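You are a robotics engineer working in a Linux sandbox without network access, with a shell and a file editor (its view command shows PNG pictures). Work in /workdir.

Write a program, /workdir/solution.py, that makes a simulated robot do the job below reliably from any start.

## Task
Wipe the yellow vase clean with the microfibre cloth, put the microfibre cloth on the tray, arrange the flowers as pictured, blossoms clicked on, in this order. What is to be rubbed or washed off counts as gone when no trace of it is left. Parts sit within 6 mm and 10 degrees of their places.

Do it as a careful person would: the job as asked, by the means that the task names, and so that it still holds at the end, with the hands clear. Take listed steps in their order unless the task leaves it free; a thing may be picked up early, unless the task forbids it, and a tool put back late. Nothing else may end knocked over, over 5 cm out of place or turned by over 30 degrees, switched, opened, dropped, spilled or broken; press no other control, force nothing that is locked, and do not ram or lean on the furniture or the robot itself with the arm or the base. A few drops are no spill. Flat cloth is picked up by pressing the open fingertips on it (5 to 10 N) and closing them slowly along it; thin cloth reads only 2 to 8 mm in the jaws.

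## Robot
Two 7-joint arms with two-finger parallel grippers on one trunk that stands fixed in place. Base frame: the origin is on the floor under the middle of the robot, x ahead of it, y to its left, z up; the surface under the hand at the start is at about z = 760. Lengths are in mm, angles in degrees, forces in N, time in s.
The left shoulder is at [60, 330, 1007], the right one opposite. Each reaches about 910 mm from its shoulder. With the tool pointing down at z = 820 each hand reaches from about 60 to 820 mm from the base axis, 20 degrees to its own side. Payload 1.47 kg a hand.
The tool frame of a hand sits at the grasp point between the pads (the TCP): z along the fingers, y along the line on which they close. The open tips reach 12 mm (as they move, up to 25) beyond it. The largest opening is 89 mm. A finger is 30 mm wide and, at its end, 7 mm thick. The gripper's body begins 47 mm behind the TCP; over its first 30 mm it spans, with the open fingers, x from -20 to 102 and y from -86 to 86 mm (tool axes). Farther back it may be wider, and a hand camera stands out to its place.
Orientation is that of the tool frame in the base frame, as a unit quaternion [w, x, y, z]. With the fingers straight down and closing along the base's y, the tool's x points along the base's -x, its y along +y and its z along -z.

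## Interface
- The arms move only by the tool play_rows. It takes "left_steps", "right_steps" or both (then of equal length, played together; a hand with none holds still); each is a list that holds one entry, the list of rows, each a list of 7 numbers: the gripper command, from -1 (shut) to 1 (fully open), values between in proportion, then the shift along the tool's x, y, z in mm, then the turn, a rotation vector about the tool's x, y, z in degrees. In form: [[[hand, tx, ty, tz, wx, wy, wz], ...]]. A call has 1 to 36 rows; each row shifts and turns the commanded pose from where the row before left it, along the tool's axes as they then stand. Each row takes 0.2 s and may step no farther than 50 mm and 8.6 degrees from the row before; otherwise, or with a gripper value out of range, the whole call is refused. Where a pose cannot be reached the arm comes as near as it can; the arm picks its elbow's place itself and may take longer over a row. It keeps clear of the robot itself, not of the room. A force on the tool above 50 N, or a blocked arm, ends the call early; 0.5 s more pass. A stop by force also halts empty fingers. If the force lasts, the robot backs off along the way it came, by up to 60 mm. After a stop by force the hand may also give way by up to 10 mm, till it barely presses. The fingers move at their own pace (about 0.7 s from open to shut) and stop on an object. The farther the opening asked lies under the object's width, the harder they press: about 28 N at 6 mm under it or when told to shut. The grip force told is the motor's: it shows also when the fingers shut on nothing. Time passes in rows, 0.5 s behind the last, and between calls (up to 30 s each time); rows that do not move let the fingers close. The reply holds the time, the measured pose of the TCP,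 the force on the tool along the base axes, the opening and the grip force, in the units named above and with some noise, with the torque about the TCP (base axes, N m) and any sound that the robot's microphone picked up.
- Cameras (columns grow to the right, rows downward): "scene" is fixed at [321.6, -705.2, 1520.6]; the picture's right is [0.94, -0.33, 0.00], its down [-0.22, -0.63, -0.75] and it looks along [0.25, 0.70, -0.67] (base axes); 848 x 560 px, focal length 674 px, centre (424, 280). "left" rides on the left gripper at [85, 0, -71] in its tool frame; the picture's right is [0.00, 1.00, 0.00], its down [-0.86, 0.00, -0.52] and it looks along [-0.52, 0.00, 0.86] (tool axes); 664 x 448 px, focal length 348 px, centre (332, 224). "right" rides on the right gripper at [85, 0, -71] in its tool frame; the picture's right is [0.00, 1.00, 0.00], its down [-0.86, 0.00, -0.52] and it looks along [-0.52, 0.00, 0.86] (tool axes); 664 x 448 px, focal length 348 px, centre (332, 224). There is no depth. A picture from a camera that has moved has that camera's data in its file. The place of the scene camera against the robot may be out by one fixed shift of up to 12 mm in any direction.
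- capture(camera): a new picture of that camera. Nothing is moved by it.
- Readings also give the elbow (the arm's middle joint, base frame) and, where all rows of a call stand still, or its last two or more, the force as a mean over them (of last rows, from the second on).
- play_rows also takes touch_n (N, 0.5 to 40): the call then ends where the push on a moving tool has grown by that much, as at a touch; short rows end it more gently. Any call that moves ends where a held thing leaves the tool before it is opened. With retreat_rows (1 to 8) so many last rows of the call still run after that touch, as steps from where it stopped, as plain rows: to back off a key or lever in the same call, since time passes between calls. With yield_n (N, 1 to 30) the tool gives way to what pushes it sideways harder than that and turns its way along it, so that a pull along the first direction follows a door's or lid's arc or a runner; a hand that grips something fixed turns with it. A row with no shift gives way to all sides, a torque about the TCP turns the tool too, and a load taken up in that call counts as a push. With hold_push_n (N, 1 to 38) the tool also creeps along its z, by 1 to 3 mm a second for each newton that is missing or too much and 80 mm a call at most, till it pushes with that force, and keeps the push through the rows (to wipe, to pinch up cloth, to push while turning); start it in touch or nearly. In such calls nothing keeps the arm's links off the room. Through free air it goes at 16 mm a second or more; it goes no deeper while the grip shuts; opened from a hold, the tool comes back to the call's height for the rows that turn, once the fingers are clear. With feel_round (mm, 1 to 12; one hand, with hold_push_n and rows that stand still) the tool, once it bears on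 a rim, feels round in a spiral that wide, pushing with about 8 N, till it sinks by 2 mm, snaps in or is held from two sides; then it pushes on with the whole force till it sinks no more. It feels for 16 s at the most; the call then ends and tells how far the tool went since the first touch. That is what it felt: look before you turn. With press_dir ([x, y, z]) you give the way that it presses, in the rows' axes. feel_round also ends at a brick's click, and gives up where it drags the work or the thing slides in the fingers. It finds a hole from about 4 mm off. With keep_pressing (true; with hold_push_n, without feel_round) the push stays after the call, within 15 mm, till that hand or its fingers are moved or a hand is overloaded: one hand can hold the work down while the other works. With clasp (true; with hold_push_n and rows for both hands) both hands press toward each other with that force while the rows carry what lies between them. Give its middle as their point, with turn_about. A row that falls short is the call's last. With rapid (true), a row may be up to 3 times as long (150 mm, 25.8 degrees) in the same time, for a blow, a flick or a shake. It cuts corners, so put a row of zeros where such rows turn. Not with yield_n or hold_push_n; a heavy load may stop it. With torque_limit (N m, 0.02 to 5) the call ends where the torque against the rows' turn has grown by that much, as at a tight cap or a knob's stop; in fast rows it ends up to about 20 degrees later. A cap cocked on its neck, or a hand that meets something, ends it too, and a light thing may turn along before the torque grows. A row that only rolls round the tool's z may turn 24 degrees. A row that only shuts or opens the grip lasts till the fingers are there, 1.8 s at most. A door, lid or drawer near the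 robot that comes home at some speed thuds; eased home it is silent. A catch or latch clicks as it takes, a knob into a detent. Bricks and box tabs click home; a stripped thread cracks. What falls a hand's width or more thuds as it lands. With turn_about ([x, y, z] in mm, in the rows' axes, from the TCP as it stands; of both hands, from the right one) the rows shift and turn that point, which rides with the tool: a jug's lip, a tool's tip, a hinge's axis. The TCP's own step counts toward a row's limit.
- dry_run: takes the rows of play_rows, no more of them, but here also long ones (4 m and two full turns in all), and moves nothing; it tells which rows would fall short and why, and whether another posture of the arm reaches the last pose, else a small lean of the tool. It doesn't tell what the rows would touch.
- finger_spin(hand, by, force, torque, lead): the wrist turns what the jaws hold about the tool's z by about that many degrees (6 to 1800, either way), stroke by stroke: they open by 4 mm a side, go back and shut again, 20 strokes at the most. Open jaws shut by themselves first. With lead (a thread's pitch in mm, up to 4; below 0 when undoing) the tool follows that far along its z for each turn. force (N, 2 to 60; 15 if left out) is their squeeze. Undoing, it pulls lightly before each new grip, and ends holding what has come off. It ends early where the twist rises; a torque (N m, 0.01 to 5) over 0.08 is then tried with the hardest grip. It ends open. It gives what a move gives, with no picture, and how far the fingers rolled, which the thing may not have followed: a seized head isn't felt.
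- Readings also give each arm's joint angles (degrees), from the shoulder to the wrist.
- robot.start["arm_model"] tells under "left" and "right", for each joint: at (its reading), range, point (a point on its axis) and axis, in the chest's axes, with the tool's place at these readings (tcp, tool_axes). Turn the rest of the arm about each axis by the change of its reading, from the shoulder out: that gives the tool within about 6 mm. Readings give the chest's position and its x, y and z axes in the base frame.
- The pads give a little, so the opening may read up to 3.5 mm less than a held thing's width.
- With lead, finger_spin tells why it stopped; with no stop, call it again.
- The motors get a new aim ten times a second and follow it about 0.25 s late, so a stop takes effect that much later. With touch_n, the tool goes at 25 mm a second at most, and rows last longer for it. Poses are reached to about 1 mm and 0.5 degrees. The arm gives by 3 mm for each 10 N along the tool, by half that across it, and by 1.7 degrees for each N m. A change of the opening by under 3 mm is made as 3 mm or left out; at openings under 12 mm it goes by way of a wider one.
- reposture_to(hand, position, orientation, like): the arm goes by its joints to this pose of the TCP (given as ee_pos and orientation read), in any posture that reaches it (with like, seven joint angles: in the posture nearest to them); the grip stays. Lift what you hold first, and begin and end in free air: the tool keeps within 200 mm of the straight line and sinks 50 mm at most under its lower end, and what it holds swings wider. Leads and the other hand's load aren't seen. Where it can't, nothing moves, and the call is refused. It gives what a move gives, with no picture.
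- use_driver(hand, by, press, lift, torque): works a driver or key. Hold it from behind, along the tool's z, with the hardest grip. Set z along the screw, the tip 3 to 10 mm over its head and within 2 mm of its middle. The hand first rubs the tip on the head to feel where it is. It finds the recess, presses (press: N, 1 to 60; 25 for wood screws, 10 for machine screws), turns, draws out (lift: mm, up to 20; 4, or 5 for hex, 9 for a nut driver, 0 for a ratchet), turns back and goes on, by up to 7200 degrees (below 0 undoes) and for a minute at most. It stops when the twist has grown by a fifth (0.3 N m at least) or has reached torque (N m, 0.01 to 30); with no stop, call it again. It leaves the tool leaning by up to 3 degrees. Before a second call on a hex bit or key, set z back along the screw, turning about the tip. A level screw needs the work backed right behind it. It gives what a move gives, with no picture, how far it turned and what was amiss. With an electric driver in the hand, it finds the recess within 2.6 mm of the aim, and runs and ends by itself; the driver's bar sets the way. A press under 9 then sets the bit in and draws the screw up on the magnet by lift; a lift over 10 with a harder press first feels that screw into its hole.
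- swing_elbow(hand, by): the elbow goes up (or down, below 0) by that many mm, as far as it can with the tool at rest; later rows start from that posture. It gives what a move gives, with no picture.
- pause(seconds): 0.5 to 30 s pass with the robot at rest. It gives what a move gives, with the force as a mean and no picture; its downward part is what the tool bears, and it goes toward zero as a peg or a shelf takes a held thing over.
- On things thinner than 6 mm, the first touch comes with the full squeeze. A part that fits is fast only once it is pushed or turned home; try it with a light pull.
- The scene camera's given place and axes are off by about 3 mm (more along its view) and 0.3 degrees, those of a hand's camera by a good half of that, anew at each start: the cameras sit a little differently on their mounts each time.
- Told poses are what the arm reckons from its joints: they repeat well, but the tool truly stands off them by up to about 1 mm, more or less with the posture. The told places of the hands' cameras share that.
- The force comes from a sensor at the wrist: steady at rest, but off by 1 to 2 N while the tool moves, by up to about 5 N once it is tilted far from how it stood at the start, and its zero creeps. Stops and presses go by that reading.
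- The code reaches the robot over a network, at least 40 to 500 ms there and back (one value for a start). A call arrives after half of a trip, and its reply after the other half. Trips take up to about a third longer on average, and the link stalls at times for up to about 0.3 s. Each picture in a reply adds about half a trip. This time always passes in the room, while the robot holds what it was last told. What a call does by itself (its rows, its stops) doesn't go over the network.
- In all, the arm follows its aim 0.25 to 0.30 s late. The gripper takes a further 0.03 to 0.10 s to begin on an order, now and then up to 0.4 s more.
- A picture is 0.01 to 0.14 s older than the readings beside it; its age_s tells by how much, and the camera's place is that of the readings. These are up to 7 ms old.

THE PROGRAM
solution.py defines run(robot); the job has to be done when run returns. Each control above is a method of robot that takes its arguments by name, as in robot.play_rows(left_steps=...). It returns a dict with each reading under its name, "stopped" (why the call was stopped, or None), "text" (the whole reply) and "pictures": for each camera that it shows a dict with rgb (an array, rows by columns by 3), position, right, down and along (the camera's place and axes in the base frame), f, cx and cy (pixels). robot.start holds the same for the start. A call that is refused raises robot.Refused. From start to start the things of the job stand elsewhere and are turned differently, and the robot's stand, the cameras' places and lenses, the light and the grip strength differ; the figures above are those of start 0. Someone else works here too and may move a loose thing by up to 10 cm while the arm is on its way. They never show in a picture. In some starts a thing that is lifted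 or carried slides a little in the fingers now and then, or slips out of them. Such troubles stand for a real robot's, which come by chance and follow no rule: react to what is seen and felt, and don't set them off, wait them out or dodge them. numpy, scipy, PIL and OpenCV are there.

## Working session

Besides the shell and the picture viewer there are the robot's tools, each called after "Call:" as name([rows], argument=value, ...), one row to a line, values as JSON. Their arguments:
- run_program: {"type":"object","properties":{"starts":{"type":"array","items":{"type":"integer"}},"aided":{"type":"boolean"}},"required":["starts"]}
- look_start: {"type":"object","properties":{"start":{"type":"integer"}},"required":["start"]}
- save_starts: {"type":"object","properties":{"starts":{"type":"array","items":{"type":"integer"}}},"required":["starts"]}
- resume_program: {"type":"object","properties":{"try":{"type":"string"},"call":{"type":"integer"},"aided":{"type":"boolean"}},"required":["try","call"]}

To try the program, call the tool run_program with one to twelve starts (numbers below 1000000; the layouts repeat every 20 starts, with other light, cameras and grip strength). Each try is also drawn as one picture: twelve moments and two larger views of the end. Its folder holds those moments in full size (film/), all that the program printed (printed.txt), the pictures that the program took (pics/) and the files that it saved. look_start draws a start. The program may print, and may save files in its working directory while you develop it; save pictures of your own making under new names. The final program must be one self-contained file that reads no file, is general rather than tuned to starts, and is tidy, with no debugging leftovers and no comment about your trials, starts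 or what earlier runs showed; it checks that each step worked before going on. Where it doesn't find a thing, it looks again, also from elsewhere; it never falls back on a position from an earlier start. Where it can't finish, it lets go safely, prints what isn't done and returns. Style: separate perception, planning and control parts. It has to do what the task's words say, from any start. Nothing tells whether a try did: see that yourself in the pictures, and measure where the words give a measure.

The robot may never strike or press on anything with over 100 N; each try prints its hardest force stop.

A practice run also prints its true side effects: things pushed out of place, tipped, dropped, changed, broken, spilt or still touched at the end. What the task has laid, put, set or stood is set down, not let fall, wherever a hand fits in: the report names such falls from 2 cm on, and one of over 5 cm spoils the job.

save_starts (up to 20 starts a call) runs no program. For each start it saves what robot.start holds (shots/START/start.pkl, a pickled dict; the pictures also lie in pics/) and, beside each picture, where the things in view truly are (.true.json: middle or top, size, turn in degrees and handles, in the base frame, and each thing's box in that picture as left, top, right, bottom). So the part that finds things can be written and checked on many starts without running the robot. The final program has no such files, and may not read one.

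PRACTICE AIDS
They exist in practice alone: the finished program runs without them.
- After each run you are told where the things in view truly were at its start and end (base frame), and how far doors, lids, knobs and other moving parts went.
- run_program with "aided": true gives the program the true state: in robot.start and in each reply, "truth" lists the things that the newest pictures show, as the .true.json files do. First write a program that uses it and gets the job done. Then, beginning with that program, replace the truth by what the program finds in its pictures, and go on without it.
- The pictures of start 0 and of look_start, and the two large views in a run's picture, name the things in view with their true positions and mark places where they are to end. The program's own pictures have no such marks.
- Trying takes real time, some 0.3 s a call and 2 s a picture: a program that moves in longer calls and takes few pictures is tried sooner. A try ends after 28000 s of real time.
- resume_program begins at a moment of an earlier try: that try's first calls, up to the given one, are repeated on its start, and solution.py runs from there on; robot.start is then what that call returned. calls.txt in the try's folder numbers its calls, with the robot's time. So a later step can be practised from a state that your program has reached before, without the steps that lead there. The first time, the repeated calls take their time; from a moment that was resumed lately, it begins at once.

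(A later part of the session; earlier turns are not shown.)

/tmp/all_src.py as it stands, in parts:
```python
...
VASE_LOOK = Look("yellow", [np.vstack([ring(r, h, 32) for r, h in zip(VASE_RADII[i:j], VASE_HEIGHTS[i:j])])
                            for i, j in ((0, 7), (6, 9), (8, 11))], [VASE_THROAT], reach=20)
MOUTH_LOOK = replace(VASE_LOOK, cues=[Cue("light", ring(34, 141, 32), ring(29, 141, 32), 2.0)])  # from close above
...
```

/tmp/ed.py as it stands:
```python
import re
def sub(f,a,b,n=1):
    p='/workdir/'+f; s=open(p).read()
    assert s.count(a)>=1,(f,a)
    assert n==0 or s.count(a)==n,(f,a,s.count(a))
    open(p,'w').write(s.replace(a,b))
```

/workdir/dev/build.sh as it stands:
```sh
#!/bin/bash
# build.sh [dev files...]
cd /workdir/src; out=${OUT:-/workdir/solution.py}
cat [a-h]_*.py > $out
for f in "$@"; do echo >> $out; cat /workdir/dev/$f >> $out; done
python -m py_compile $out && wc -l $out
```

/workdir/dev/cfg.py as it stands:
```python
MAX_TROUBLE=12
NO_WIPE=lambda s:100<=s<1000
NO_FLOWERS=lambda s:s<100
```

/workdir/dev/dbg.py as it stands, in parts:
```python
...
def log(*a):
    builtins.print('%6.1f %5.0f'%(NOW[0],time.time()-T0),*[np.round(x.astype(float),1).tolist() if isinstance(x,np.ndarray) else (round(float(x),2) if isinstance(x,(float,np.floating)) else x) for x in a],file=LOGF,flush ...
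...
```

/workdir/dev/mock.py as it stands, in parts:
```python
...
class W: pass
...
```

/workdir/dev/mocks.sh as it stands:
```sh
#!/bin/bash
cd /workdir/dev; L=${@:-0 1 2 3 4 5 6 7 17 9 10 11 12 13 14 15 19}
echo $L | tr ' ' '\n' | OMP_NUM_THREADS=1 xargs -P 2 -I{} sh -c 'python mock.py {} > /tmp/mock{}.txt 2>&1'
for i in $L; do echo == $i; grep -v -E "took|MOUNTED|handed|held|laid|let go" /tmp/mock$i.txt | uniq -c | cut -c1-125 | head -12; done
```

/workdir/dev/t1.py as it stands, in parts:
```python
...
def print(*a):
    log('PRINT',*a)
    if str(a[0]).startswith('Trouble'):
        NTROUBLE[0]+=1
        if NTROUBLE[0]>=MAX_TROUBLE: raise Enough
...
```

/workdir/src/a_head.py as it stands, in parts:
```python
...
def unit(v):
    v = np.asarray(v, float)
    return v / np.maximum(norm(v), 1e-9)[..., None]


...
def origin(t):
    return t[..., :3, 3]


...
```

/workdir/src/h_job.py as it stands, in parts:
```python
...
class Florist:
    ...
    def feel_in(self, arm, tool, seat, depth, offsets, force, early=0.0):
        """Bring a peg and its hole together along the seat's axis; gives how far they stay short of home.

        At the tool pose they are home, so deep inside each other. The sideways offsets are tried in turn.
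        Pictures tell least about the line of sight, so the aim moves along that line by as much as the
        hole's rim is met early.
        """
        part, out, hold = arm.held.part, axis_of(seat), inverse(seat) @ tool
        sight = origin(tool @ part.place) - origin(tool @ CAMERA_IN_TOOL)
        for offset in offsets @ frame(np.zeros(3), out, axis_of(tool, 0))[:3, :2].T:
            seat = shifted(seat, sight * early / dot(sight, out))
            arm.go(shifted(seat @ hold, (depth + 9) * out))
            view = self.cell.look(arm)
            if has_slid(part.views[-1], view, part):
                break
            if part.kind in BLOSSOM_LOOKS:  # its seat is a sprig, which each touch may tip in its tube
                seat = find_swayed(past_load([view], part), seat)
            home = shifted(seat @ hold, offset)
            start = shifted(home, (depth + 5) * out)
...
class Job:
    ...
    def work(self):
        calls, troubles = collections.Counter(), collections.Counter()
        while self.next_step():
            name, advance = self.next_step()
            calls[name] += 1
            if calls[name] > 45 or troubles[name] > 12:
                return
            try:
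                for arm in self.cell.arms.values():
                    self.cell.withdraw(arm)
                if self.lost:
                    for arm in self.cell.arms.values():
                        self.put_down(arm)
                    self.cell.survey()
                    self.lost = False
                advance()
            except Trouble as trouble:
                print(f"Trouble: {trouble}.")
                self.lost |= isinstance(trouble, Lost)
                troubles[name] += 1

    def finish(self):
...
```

```bash
cd /workdir; tail -8 /tmp/mock0.txt | cut -c1-200; sed -n 1,180p dev/mock.py | cut -c1-210
```

```text
           ~~~~~~~~~~~~~~~~~~~~~~~~~~~~~~~~~~~~~~~~~~~~~~~~~~~~~~~~~~~~~~~~^^^^^^^^^^^^^^^^^
  File "/tmp/all_src.py", line 2452, in seat
    scene.vase = fit(views, MOUTH_LOOK, place, (3, 3, 0, 0, 0, 0))[0]
                 ~~~^^^^^^^^^^^^^^^^^^^^^^^^^^^^^^^^^^^^^^^^^^^^^^
  File "/workdir/dev/mock.py", line 136, in fit_
    T=min(c,key=lambda T:norm(carry(T,60*Z*(kind_of(look)=='sprig'))-carry(place,60*Z*(kind_of(look)=='sprig'))))
ValueError: min() iterable argument is empty
 183.8 END layout 0 mounted 0 dirty False calls 87 pics 28 cpu 10.0 {'path': (30, 0.4, 0.1), 'view': (14, 1.3, 0.1), 'cloth': (6, 0.6, 0.2), 'rim': (16, 1.9, 0.2), 'wipe': (2, 1.6, 0.8), 'put': (21, 0
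"""kinematic mock: python mock.py LAYOUT [v]"""
import sys,os,pickle,glob,time,traceback
import numpy as np
N=int(sys.argv[1]); VERB=len(sys.argv)>2
G={}
exec(compile(''.join(open(f).read() for f in sorted(glob.glob('/workdir/src/[a-h]_*.py'))),'/tmp/all_src.py','exec'),G); globals().update({k:v for k,v in G.items() if not k.startswith('__')})
open('/tmp/all_src.py','w').write(''.join(open(f).read() for f in sorted(glob.glob('/workdir/src/[a-h]_*.py'))))
np.set_printoptions(suppress=True,precision=1)
D=pickle.load(open(f'/workdir/v/scene{N}.pkl','rb'))
class W: pass
W.ground=Ground(**D['ground']); W.vase=D['vase'].copy(); W.cloth=D['cloth'].copy(); W.mark=D['mark']%360; W.dirty=True
W.parts=[Part(k,p.copy()) for k,p in D['parts']]; W.mounted=[]; [W.ground.settle(p) for p in W.parts]; W.pics=0; W.calls=0
for k,n in (('sprig',5),('pink',4),('white',1)):
    while sum(p.kind==k for p in W.parts)>n: W.parts.remove([p for p in W.parts if p.kind==k][-1])
    if sum(p.kind==k for p in W.parts)<n:
        print('adding',k)
        W.parts.append(Part(k,frame((360,-267,770.5),heading(14,21),Z)@pose(-14*Z)) if k=='white' else Part(k,frame((330,-120,762.5),heading(-20,9))))
if os.environ.get('UP'):
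    for p in [p for p in W.parts if p.kind=='white']+[p for p in W.parts if p.kind=='pink'][:2]:
        m=p.middle(); p.place=pose((m[0],m[1],W.ground.height(m)+24))@turn(X,180)
def say(*a): print('%6.1f'%R.t,*[np.round(x,1) if isinstance(x,(np.ndarray,float)) else x for x in a],flush=True)
class Mock:
    class Refused(Exception): pass
    def __init__(s,n):
        s.start=pickle.load(open(f'/workdir/shots/{n%20}/start.pkl','rb')); s.t=0
        s.K={a:Kinematics(s.start,a) for a in SIDES}; s.q={a:np.array(s.start[a+'_joint angles']) for a in s.K}; s.w={a:88.8 for a in s.K}
        s.aim={a:s.tool(a) for a in s.K}; s.held={a:None for a in s.K}; s.heard=''; s.worst={}
        for a in s.K:
            C=s.tool(a)@CAMERA_IN_TOOL; s.start['pictures'][a].update(position=origin(C),right=axis_of(C,0),down=axis_of(C,1),along=axis_of(C,2))
    def tool(s,a): return s.K[a].forward(s.q[a])[0][0]
    def rep(s,stopped=None):
        o={'time_s':s.t,'stopped':stopped,'text':'','heard':s.heard}; s.heard=''; W.calls+=1
        for a in s.K:
            T=s.tool(a); x,y,z,w=Rotation.from_matrix(T[:3,:3]).as_quat()
            o.update({a+'_ee_pos':origin(T).round(1).tolist(),a+'_orientation':[w,x,y,z],a+'_joint angles':s.q[a].tolist(),a+'_wrist_force':[0,0,0],a+'_grip_width':s.w[a]})
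        if stopped: s.aim={a:s.tool(a) for a in s.K}
        return o
    def follow(s,a):
        h=s.held[a]; T=s.tool(a)
        if h and h[0]=='vase':
            W.mark=h[2]+wrap(azimuth_of(axis_of(T,1))-h[1])
        elif h and h[0]!='cloth': h[0].place=T@h[1]
    def monitor(s,a,what):
        b=SIDES[1-SIDES.index(a)]; c,r=s.K[a].balls(s.q[a],hand_balls(s.w[a])); c2,r2=s.K[b].balls(s.q[b],hand_balls(s.w[b]))
        hs=[h[0] for h in s.held.values() if h]
        o=Obstacles([(c_,c_,r_) for c_,r_ in zip(c2[0],r2)]); o.floor=0
        obs={'arm':(o,8),'ground':(ground_obstacles(W.ground),0),'parts':(part_obstacles([p for p in W.parts+W.mounted if p not in hs]),-3.2)}
        if not(s.held[a] and s.held[a][0]=='vase'): obs['vase']=(vase_obstacles(W.vase),0)
        for k,(o,lim) in obs.items():
            g=o.clearance(c,r)[0]
            if g<lim and g<s.worst.get((k,int(s.t/10)),99)-2: s.worst[(k,int(s.t/10))]=g; say('   GAP',what,a,k,float(g),origin(s.tool(a)),'ball',int((o.distance(c)-r).argmin()))
        if s.held[a] and isinstance(s.held[a][0],Part) and what=='swing':
            bl=s.held[a][0].balls(); g=(obs['ground'][0]+obs['parts'][0]+vase_obstacles(W.vase)).clearance(bl[:,:3],bl[:,3])
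            if g<0: say('   LOADGAP',a,float(g))
    def contact(s,a):
        h=s.held[a]; T=s.tool(a); tip=carry(T,finger_reach(s.w[a])*Z)
        if h is None: return W.cloth is not None and norm((tip-W.cloth)[:2])<50 and tip[2]<780
        if h[0]=='cloth': return tip[2]<783 or (norm((tip-origin(W.vase))[:2])<vase_radius(tip[2]-760)+20 and tip[2]<900)
        if h[0]=='vase': return False
        p=h[0]; bl=p.balls()
        if p.kind=='holder' and norm((origin(p.place)-origin(W.vase))[:2])<6: return origin(p.place)[2]<882
        for m in W.mounted:
            if p.kind=='sprig' and m.kind=='holder':
                for mo in m.place@HOLDER_MOUTHS:
                    l=carry(inverse(mo),origin(p.place))
                    if norm(l[:2])<3 and l[2]<-29.5: return True
            if p.kind in('pink','white') and m.kind=='sprig':
                l=carry(inverse(m.place),origin(p.place))
                if norm(l[:2])<3 and l[2]<BUD_TOP+0.5: return True
        return (bl[:,2]-bl[:,3]).min()<760.0
    def fingers(s,a,want):
        T=s.tool(a); h=s.held[a]
        if h:
            if want>s.w[a]+3:
                s.held[a]=None; s.w[a]=want
                if h[0]=='cloth': W.cloth=carry(T,24*Z)*(1,1,0)+760*Z; say('cloth laid',carry(inverse(W.ground.tray),W.cloth))
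                elif h[0]=='vase': say('vase let go, mark',W.mark)
                elif any(g and g[0] is h[0] for g in s.held.values()): say('handed over',origin(T))
                elif origin(h[0].place)[2]>860: W.parts.remove(h[0]); W.mounted.append(h[0]); say('MOUNTED',h[0].kind,a,origin(h[0].place)-origin(W.vase),'lean',float(angle_between(axis_of(T),-axis_of(h[0].plac
                else:
                    p=h[0]; say('set down',p.kind,origin(p.place),'tilt',float(angle_between(axis_of(p.place),Z)))
                    if p.kind in('pink','white') and axis_of(p.place)[2]<0.8: p.place=pose(carry(p.place,14*Z)*(1,1,0)+760*Z)@tipped(azimuth_of(axis_of(p.place)))
                    if p.kind=='sprig': p.place=frame(origin(p.place)*(1,1,0)+762.3*Z,heading(azimuth_of(axis_of(p.place)),9.5))
            return
        if want<s.w[a]:
            if want<20 and norm(origin(T)-origin(W.vase)-143*Z)<8: s.held[a]=('vase',azimuth_of(axis_of(T,1)),W.mark); s.w[a]=71.2; say('vase held',a,'lean',float(angle_between(axis_of(T),-Z)),'q',s.q[a].round(
            tip=carry(T,24*Z)
            if want<5 and W.cloth is not None and norm((tip-W.cloth)[:2])<50 and tip[2]<790: s.held[a]=('cloth',); W.cloth=None; s.w[a]=12; say('cloth held',a,'lean',float(angle_between(axis_of(T),-Z))); return
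            if want<5:
                best=min(((norm(carry(p.place,hh*Z)-carry(T,17*Z)),i,w,n) for i,p in enumerate(W.parts) for hh,w,n in {'holder':[(50,13.2,'tube')],'sprig':[(107,11.2,'bud'),(26,4.5,'stem'),(18,4.5,'stem'),(10,4
                if best[0]<12:
                    p=W.parts[best[1]]; s.held[a]=(p,inverse(T)@p.place); s.w[a]=best[2]
                    say('took',p.kind,best[3],a,origin(T),'tool tilt',float(angle_between(axis_of(T),-Z)),'to axis',float(angle_between(axis_of(T),-axis_of(p.place))),'q',s.q[a].round()); return
        s.w[a]=want
    def play_rows(s,left_steps=None,right_steps=None,touch_n=None,hold_push_n=None,**k):
        a='left' if left_steps else 'right'; rows=(left_steps or right_steps)[0]; s.t+=0.8; assert len(rows)<=36
        for i,r in enumerate(rows):
            assert -1<=r[0]<=1 and np.linalg.norm(r[1:4])<=50 and np.linalg.norm(r[4:])<=8.6,r
            new=s.aim[a]@pose(r[1:4],Rotation.from_rotvec(r[4:],degrees=True).as_matrix()); s.t+=0.2
            for T in blend(s.aim[a],new,int(norm(r[1:4])*2)+1 if touch_n else 2)[1:]:
                q,ok=s.K[a].follow(s.q[a],T[None],8); s.q[a]=q[0]; s.follow(a)
                if not ok[0]: say('   SHORT',a,origin(T),s.q[a].round())
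                if touch_n and s.contact(a): return s.rep('touch')
            s.aim[a]=new; s.fingers(a,(r[0]+1)*44.4); s.monitor(a,'rows')
            if s.held[a] and s.held[a][0]=='cloth' and s.contact(a) and origin(new)[2]>820 and abs(wrap(azimuth_of(origin(new)-origin(W.vase))-W.mark))<10: W.dirty=False
        if hold_push_n and hold_push_n>10: s.heard='snap'
        if VERB: say('     rows',a,len(rows),origin(s.aim[a]))
        return s.rep()
    def reposture_to(s,hand,position,orientation,like):
        s.t+=1+abs(s.q[hand]-like).max()/45
        for q in np.linspace(s.q[hand],like,int(abs(s.q[hand]-like).max()/4)+2): s.q[hand]=q; s.follow(hand); s.monitor(hand,'swing')
        s.aim[hand]=s.tool(hand)
        if VERB: say('     swing',hand,origin(s.aim[hand]))
        return s.rep()
    def pause(s,seconds): s.t+=seconds; return s.rep()
    def capture(s,camera):
        W.pics+=1; s.t+=0.5; C=s.tool(camera)@CAMERA_IN_TOOL
        return {'pictures':{camera:dict(position=origin(C),right=axis_of(C,0),down=axis_of(C,1),along=axis_of(C,2),f=348,cx=332,cy=224,rgb=np.zeros((448,664,3),np.uint8),snap=[(p,p.place.copy()) for p in W.part
R=Mock(N)
_init,_within=View.__init__,View.within
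def init(s,p,pieces): _init(s,p,pieces); s.base=pose(); s.snap=p['snap']
def within(s,place): v=_within(s,place); v.base=place; return v
View.__init__,View.within=init,within
def kind_of(look):
    if look is BUD_LOOK or look is STEM_LOOK or look is TOP_LOOK: return 'sprig'
    if look.colour in('pink','white'): return look.colour
    for d in (PART_LOOKS,HELD_LOOKS):
        for k,v in d.items():
            if v is look: return k
def fit_(views,look,place,spread,pivot=0.0,*a,**k):
    views=[v for v in views if v.frames(carry(place,pivot*Z),look.reach)]
    if look is STAND_LOOK: return place,0.0
    if not views: say('   no view of',kind_of(look)); return place,0.0
    if look is VASE_LOOK: return W.vase,0.5
    v=views[-1]; c=[inverse(v.base)@T for p,T in v.snap if p.kind==kind_of(look)]
    T=min(c,key=lambda T:norm(carry(T,60*Z*(kind_of(look)=='sprig'))-carry(place,60*Z*(kind_of(look)=='sprig'))))
    pt=carry(T,(111 if look is BUD_LOOK or look is TOP_LOOK else PART_MIDDLES[kind_of(look)])*Z)
    if not any(v.frames(pt,0) for v in views): say('   out of view',kind_of(look)); return place,0.0
    return (T,0.65) if norm(origin(T)-origin(place))<15 else (place,0.05)
def find_parts_(views,kind,points,count):
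    c=[Part(kind,p.place.copy(),0.55) for p in (W.parts if points[:,2].min()<800 else W.mounted) if p.kind==kind and norm((points-p.middle())[:,:2]).min()<10 and not any(h and h[0] is p for h in R.held.values()
    c.sort(key=lambda p:norm((points.mean(0)-p.middle())[:2])); return c[:count]
def find_mark_(views,vase,least,within=None):
    seen=np.array([a for a in np.arange(0,360,1.5) if any(dot(unit(v.position-origin(vase)-80*Z-45*heading(a)),heading(a,20))>0.35 and v.frames(origin(vase)+80*Z+45*heading(a),0) for v in views)])
    vis=len(seen) and np.abs(wrap(seen-W.mark)).min()<3
    return (Mark(W.mark,80,14,15) if W.dirty and vis else None),seen
G.update(find_swayed=lambda v,s:s,fit=fit_,match=lambda *a:0.5,find_parts=find_parts_,find_vase=lambda v,a=None:(W.vase,0.5),find_cloth=lambda v:W.cloth,has_slid=lambda *a:False,find_mark=find_mark_)
Ground.find=classmethod(lambda c,v,k=None:W.ground); G["track"]=fit_
TIMES={}
for cls,names in ((Planner,'fetch put rest show flank view cloth wipe rim'),(Reach,'path')):
    for n in names.split():
        def mk(f,n):
            def g(*a,**k):
                t=time.process_time()
                try: return f(*a,**k)
                finally: e=TIMES.setdefault(n,[0,0,0]); d=time.process_time()-t; e[0]+=1; e[1]+=d; e[2]=max(e[2],d)
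            return g
        setattr(cls,n,mk(getattr(cls,n),n))
_path=Reach.path
def path_(s,a,b,m,sh=None):
    r=_path(s,a,b,m,sh)
    if r is not None: return r
    if m>10: say('   TIGHT PATH'); return None
    else:
        T=s.kinematics.forward(np.array([a,b]))[0]; c,r=s.kinematics.balls(np.array([a,b]),s.hand)
        say('NOPATH',a.round(),b.round(),origin(T).round().tolist(),axis_of(T).round(2).tolist(),s.gap(np.array([a,b])),(s.obstacles.distance(c)-r).argmin(1)); pickle.dump((vars(s.kinematics),s.hand,vars(s.obst
Reach.path=path_
class Halt(BaseException): pass
for n in('rest','show'):
    def mk(f,n):
        def g(s,*a):
            r=f(s,*a)
            if r is None:
                say('   NONE',n,a[0],a[1].grip.name)
                if os.environ.get('X'): W.last=(s,a); raise Halt
            return r
        return g
    setattr(Planner,n,mk(getattr(Planner,n),n))
t0=time.time()
try: G['run'](R)
```

```bash
cd /workdir; sed -n 61,100p dev/t1.py | cut -c1-220; python - <<'E'
exec(open('/tmp/ed.py').read())
sub('dev/mock.py','if look is VASE_LOOK: return W.vase,0.5','if look is VASE_LOOK or look is MOUTH_LOOK: return W.vase,0.5')
E
time dev/mocks.sh 2>&1 | cut -c1-110
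```

```text
if 500<=START<600:
    _fetch=Planner.fetch; SHOVED=collections.Counter(); _sh=Florist.shove
    def fetch(s,parts,tube):
        if parts[0].kind!='holder' and SHOVED[parts[0].kind]<{'white':1}.get(parts[0].kind,2):
            for p in parts:
                r=cheapest(s._shoves(p,tube)) if p.score>CLEAR else None
                if r: log('  shoveplan',*show_plan(r),r.way); return r
        return _fetch(s,parts,tube)
    def shv(a,p,w): SHOVED[p.kind]+=1; return _sh(a,p,w)
    Planner.fetch=fetch; Florist.shove=staticmethod(shv)
class Enough(BaseException): pass
def print(*a):
    log('PRINT',*a)
    if str(a[0]).startswith('Trouble'):
        NTROUBLE[0]+=1
        if NTROUBLE[0]>=MAX_TROUBLE: raise Enough
_run=run
def run(robot):
    SPY[0]=robot=Spy(robot)
    try:
        if NO_WIPE(START):
            def skip(s): s.cloth_away=s.clean=True
            Wiper.advance=Wiper.check_cloth=skip
        if NO_FLOWERS(START): Scene.steps_left_=Scene.steps_left; Florist.advance=lambda *a:(_ for _ in ()).throw(Enough())
        _run(robot)
    except Enough: log('ENOUGH')
    except Exception: log(traceback.format_exc())
    log('END')
== 0
      1 Done.
      1  816.8 END layout 0 mounted 11 dirty False calls 452 pics 190 cpu 42.0 {'path': (85, 3.6, 0.4), 'view'
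== 1
      1  527.8    GAP rows left ground -0.6 [521.1 -54.8 801.7] ball 8
      1  813.3 set down pink [428.6 253.4 768.4] tilt 69.0
      1  848.3 set down pink [439.8 260.2 761.4] tilt 0.0
      1 Done.
      1  914.8 END layout 1 mounted 11 dirty False calls 506 pics 201 cpu 55.7 {'path': (95, 4.0, 0.4), 'view'
== 2
      1  548.7    GAP rows left ground -0.8 [ 379.8 -165.7  792.7] ball 23
      1  635.2 set down white [ 440.6 -259.6  761.3] tilt 0.0
      1  841.3 set down pink [ 400.  -260.6  761.3] tilt 0.0
      1 Done.
      1  910.0 END layout 2 mounted 11 dirty False calls 508 pics 208 cpu 57.6 {'path': (98, 3.5, 0.7), 'view'
== 3
      1  754.3 set down pink [399.8 140.4 761.3] tilt 0.0
      1  832.5 set down pink [480.1 220.3 761.4] tilt 0.0
      1  912.8 set down pink [387.3 179.7 768.6] tilt 69.0
      1  948.4 set down pink [479.7 139.8 761.4] tilt 0.0
      1 Done.
      1 1008.1 END layout 3 mounted 11 dirty False calls 563 pics 213 cpu 78.4 {'path': (106, 5.7, 0.4), 'view
== 4
      1 Done.
      1  794.4 END layout 4 mounted 11 dirty False calls 442 pics 189 cpu 42.4 {'path': (80, 4.2, 0.5), 'view'
== 5
      1 Done.
      1  741.0 END layout 5 mounted 11 dirty False calls 411 pics 182 cpu 35.4 {'path': (74, 2.3, 0.2), 'view'
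== 6
      1  516.5 set down sprig [352.3 152.5 764.6] tilt 80.0
      1 Done.
      1  815.7 END layout 6 mounted 11 dirty False calls 458 pics 188 cpu 44.1 {'path': (83, 4.0, 0.4), 'view'
== 7
      1 adding sprig
      1  520.3 set down sprig [345.1 261.  764.9] tilt 80.0
      1 Done.
      1  851.2 END layout 7 mounted 11 dirty False calls 474 pics 196 cpu 47.6 {'path': (89, 2.9, 0.2), 'view'
== 17
      1  533.7 set down sprig [427.5 132.4 765. ] tilt 80.0
      3 Trouble: the pink blossom does not find its seat.
      1  919.3 set down pink [400.2 219.7 761.1] tilt 0.0
      1 Done.
      1  987.7 END layout 17 mounted 11 dirty False calls 555 pics 230 cpu 56.0 {'path': (98, 5.2, 0.3), 'view
== 9
      1 adding white
      1  311.0    GAP rows right ground -0.2 [553.3 -82.1 787.8] ball 23
      1  311.0    GAP rows right vase -0.2 [553.3 -82.1 787.8] ball 23
      1  546.2    GAP rows left ground -0.0 [ 511.1 -246.5  787.3] ball 23
      1  546.2    GAP rows left vase -0.0 [ 511.1 -246.5  787.3] ball 23
      1  627.5 set down white [ 400.6 -299.7  761.1] tilt 0.0
      1 Done.
      1  881.0 END layout 9 mounted 11 dirty False calls 486 pics 199 cpu 53.9 {'path': (94, 3.0, 0.2), 'view'
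== 10
      1 adding sprig
      1  382.8    GAP rows right ground -0.2 [ 339.3 -123.4  784.6] ball 0
      1  382.8    GAP rows right vase -0.2 [ 339.3 -123.4  784.6] ball 0
      1  461.9    GAP rows right ground -0.1 [ 545.1 -176.8  796.6] ball 0
      1  817.4 set down pink [440.3 260.2 761.2] tilt 0.0
      1 Done.
      1  880.7 END layout 10 mounted 11 dirty False calls 493 pics 199 cpu 51.9 {'path': (93, 3.7, 0.4), 'view
== 11
      1  222.3    GAP rows right ground -0.1 [416.2  55.1 796.6] ball 2
      1 Done.
      1  860.1 END layout 11 mounted 11 dirty False calls 475 pics 194 cpu 43.8 {'path': (90, 3.1, 0.3), 'view
== 12
      1  472.9 set down sprig [467.5 147.6 764.6] tilt 80.0
      1  587.4    GAP rows right ground -1.1 [ 660.9 -270.6  795.9] ball 27
      1  855.8 set down pink [520.1 139.8 761.4] tilt 0.0
      1 Done.
      1  920.2 END layout 12 mounted 11 dirty False calls 512 pics 208 cpu 53.5 {'path': (97, 4.3, 0.4), 'view
== 13
      1  819.7 set down pink [400.1 219.5 761.2] tilt 0.0
      1 Done.
      1  883.6 END layout 13 mounted 11 dirty False calls 489 pics 201 cpu 50.0 {'path': (92, 3.1, 0.3), 'view
== 14
      1  487.1    GAP rows right ground -0.1 [ 504.7 -174.6  802.4] ball 8
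      1  771.5 set down pink [399.6 220.  761.4] tilt 0.0
      1 Done.
      1  834.6 END layout 14 mounted 11 dirty False calls 466 pics 193 cpu 47.9 {'path': (84, 3.9, 0.5), 'view
== 15
      1 adding sprig
      1  286.5    GAP rows right ground -0.9 [ 486.8 -386.8  791.8] ball 31
      1  441.4    GAP rows left parts -5.2 [ 408.2 -176.3  802.8] ball 23
      1  523.3 set down sprig [352.4  72.5 764.6] tilt 80.0
      1 Done.
      1  873.9 END layout 15 mounted 11 dirty False calls 489 pics 194 cpu 50.8 {'path': (91, 4.1, 0.2), 'view
== 19
      1 adding sprig
      1 Done.
      1  842.1 END layout 19 mounted 11 dirty False calls 465 pics 195 cpu 46.0 {'path': (91, 2.7, 0.3), 'view
real	7m26.648s
user	13m58.915s
sys	0m14.579s
```

```bash
cd /workdir; python - <<'E'
exec(open('/tmp/ed.py').read())
sub('src/h_job.py','''        sight = origin(tool @ part.place) - origin(tool @ CAMERA_IN_TOOL)
''','''        sight = unit(origin(tool @ CAMERA_IN_TOOL) - origin(tool @ part.place))
''')
sub('src/h_job.py','''sight * early / dot(sight, out))''','''sight * early / max(dot(sight, out), 0.5))''')
sub('src/h_job.py','''            except Trouble as trouble:
                print(f"Trouble: {trouble}.")
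                self.lost |= isinstance(trouble, Lost)
                troubles[name] += 1
''','''            except Exception as trouble:  # one that is not foreseen calls for a new survey too
                print(f"Trouble: {trouble}.")
                self.lost |= isinstance(trouble, Lost) or not isinstance(trouble, Trouble)
                troubles[name] += 1
''')
sub('dev/t1.py','''    if str(a[0]).startswith('Trouble'):
''','''    if sys.exception() is not None and not isinstance(sys.exception(),Trouble): log(traceback.format_exc())
    if str(a[0]).startswith('Trouble'):
''')
E
grep -h "CLICK" runs/024*/log.txt runs/023*/log.txt | wc -l; dev/mocks.sh 17 | cut -c1-110; dev/build.sh dbg.py cfg.py t1.py
```

```text
73
== 17
      1  533.7 set down sprig [427.5 132.4 765. ] tilt 80.0
      1 Done.
      1  882.3 END layout 17 mounted 11 dirty False calls 492 pics 200 cpu 46.8 {'path': (88, 4.2, 0.2), 'view
2805 /workdir/solution.py
```

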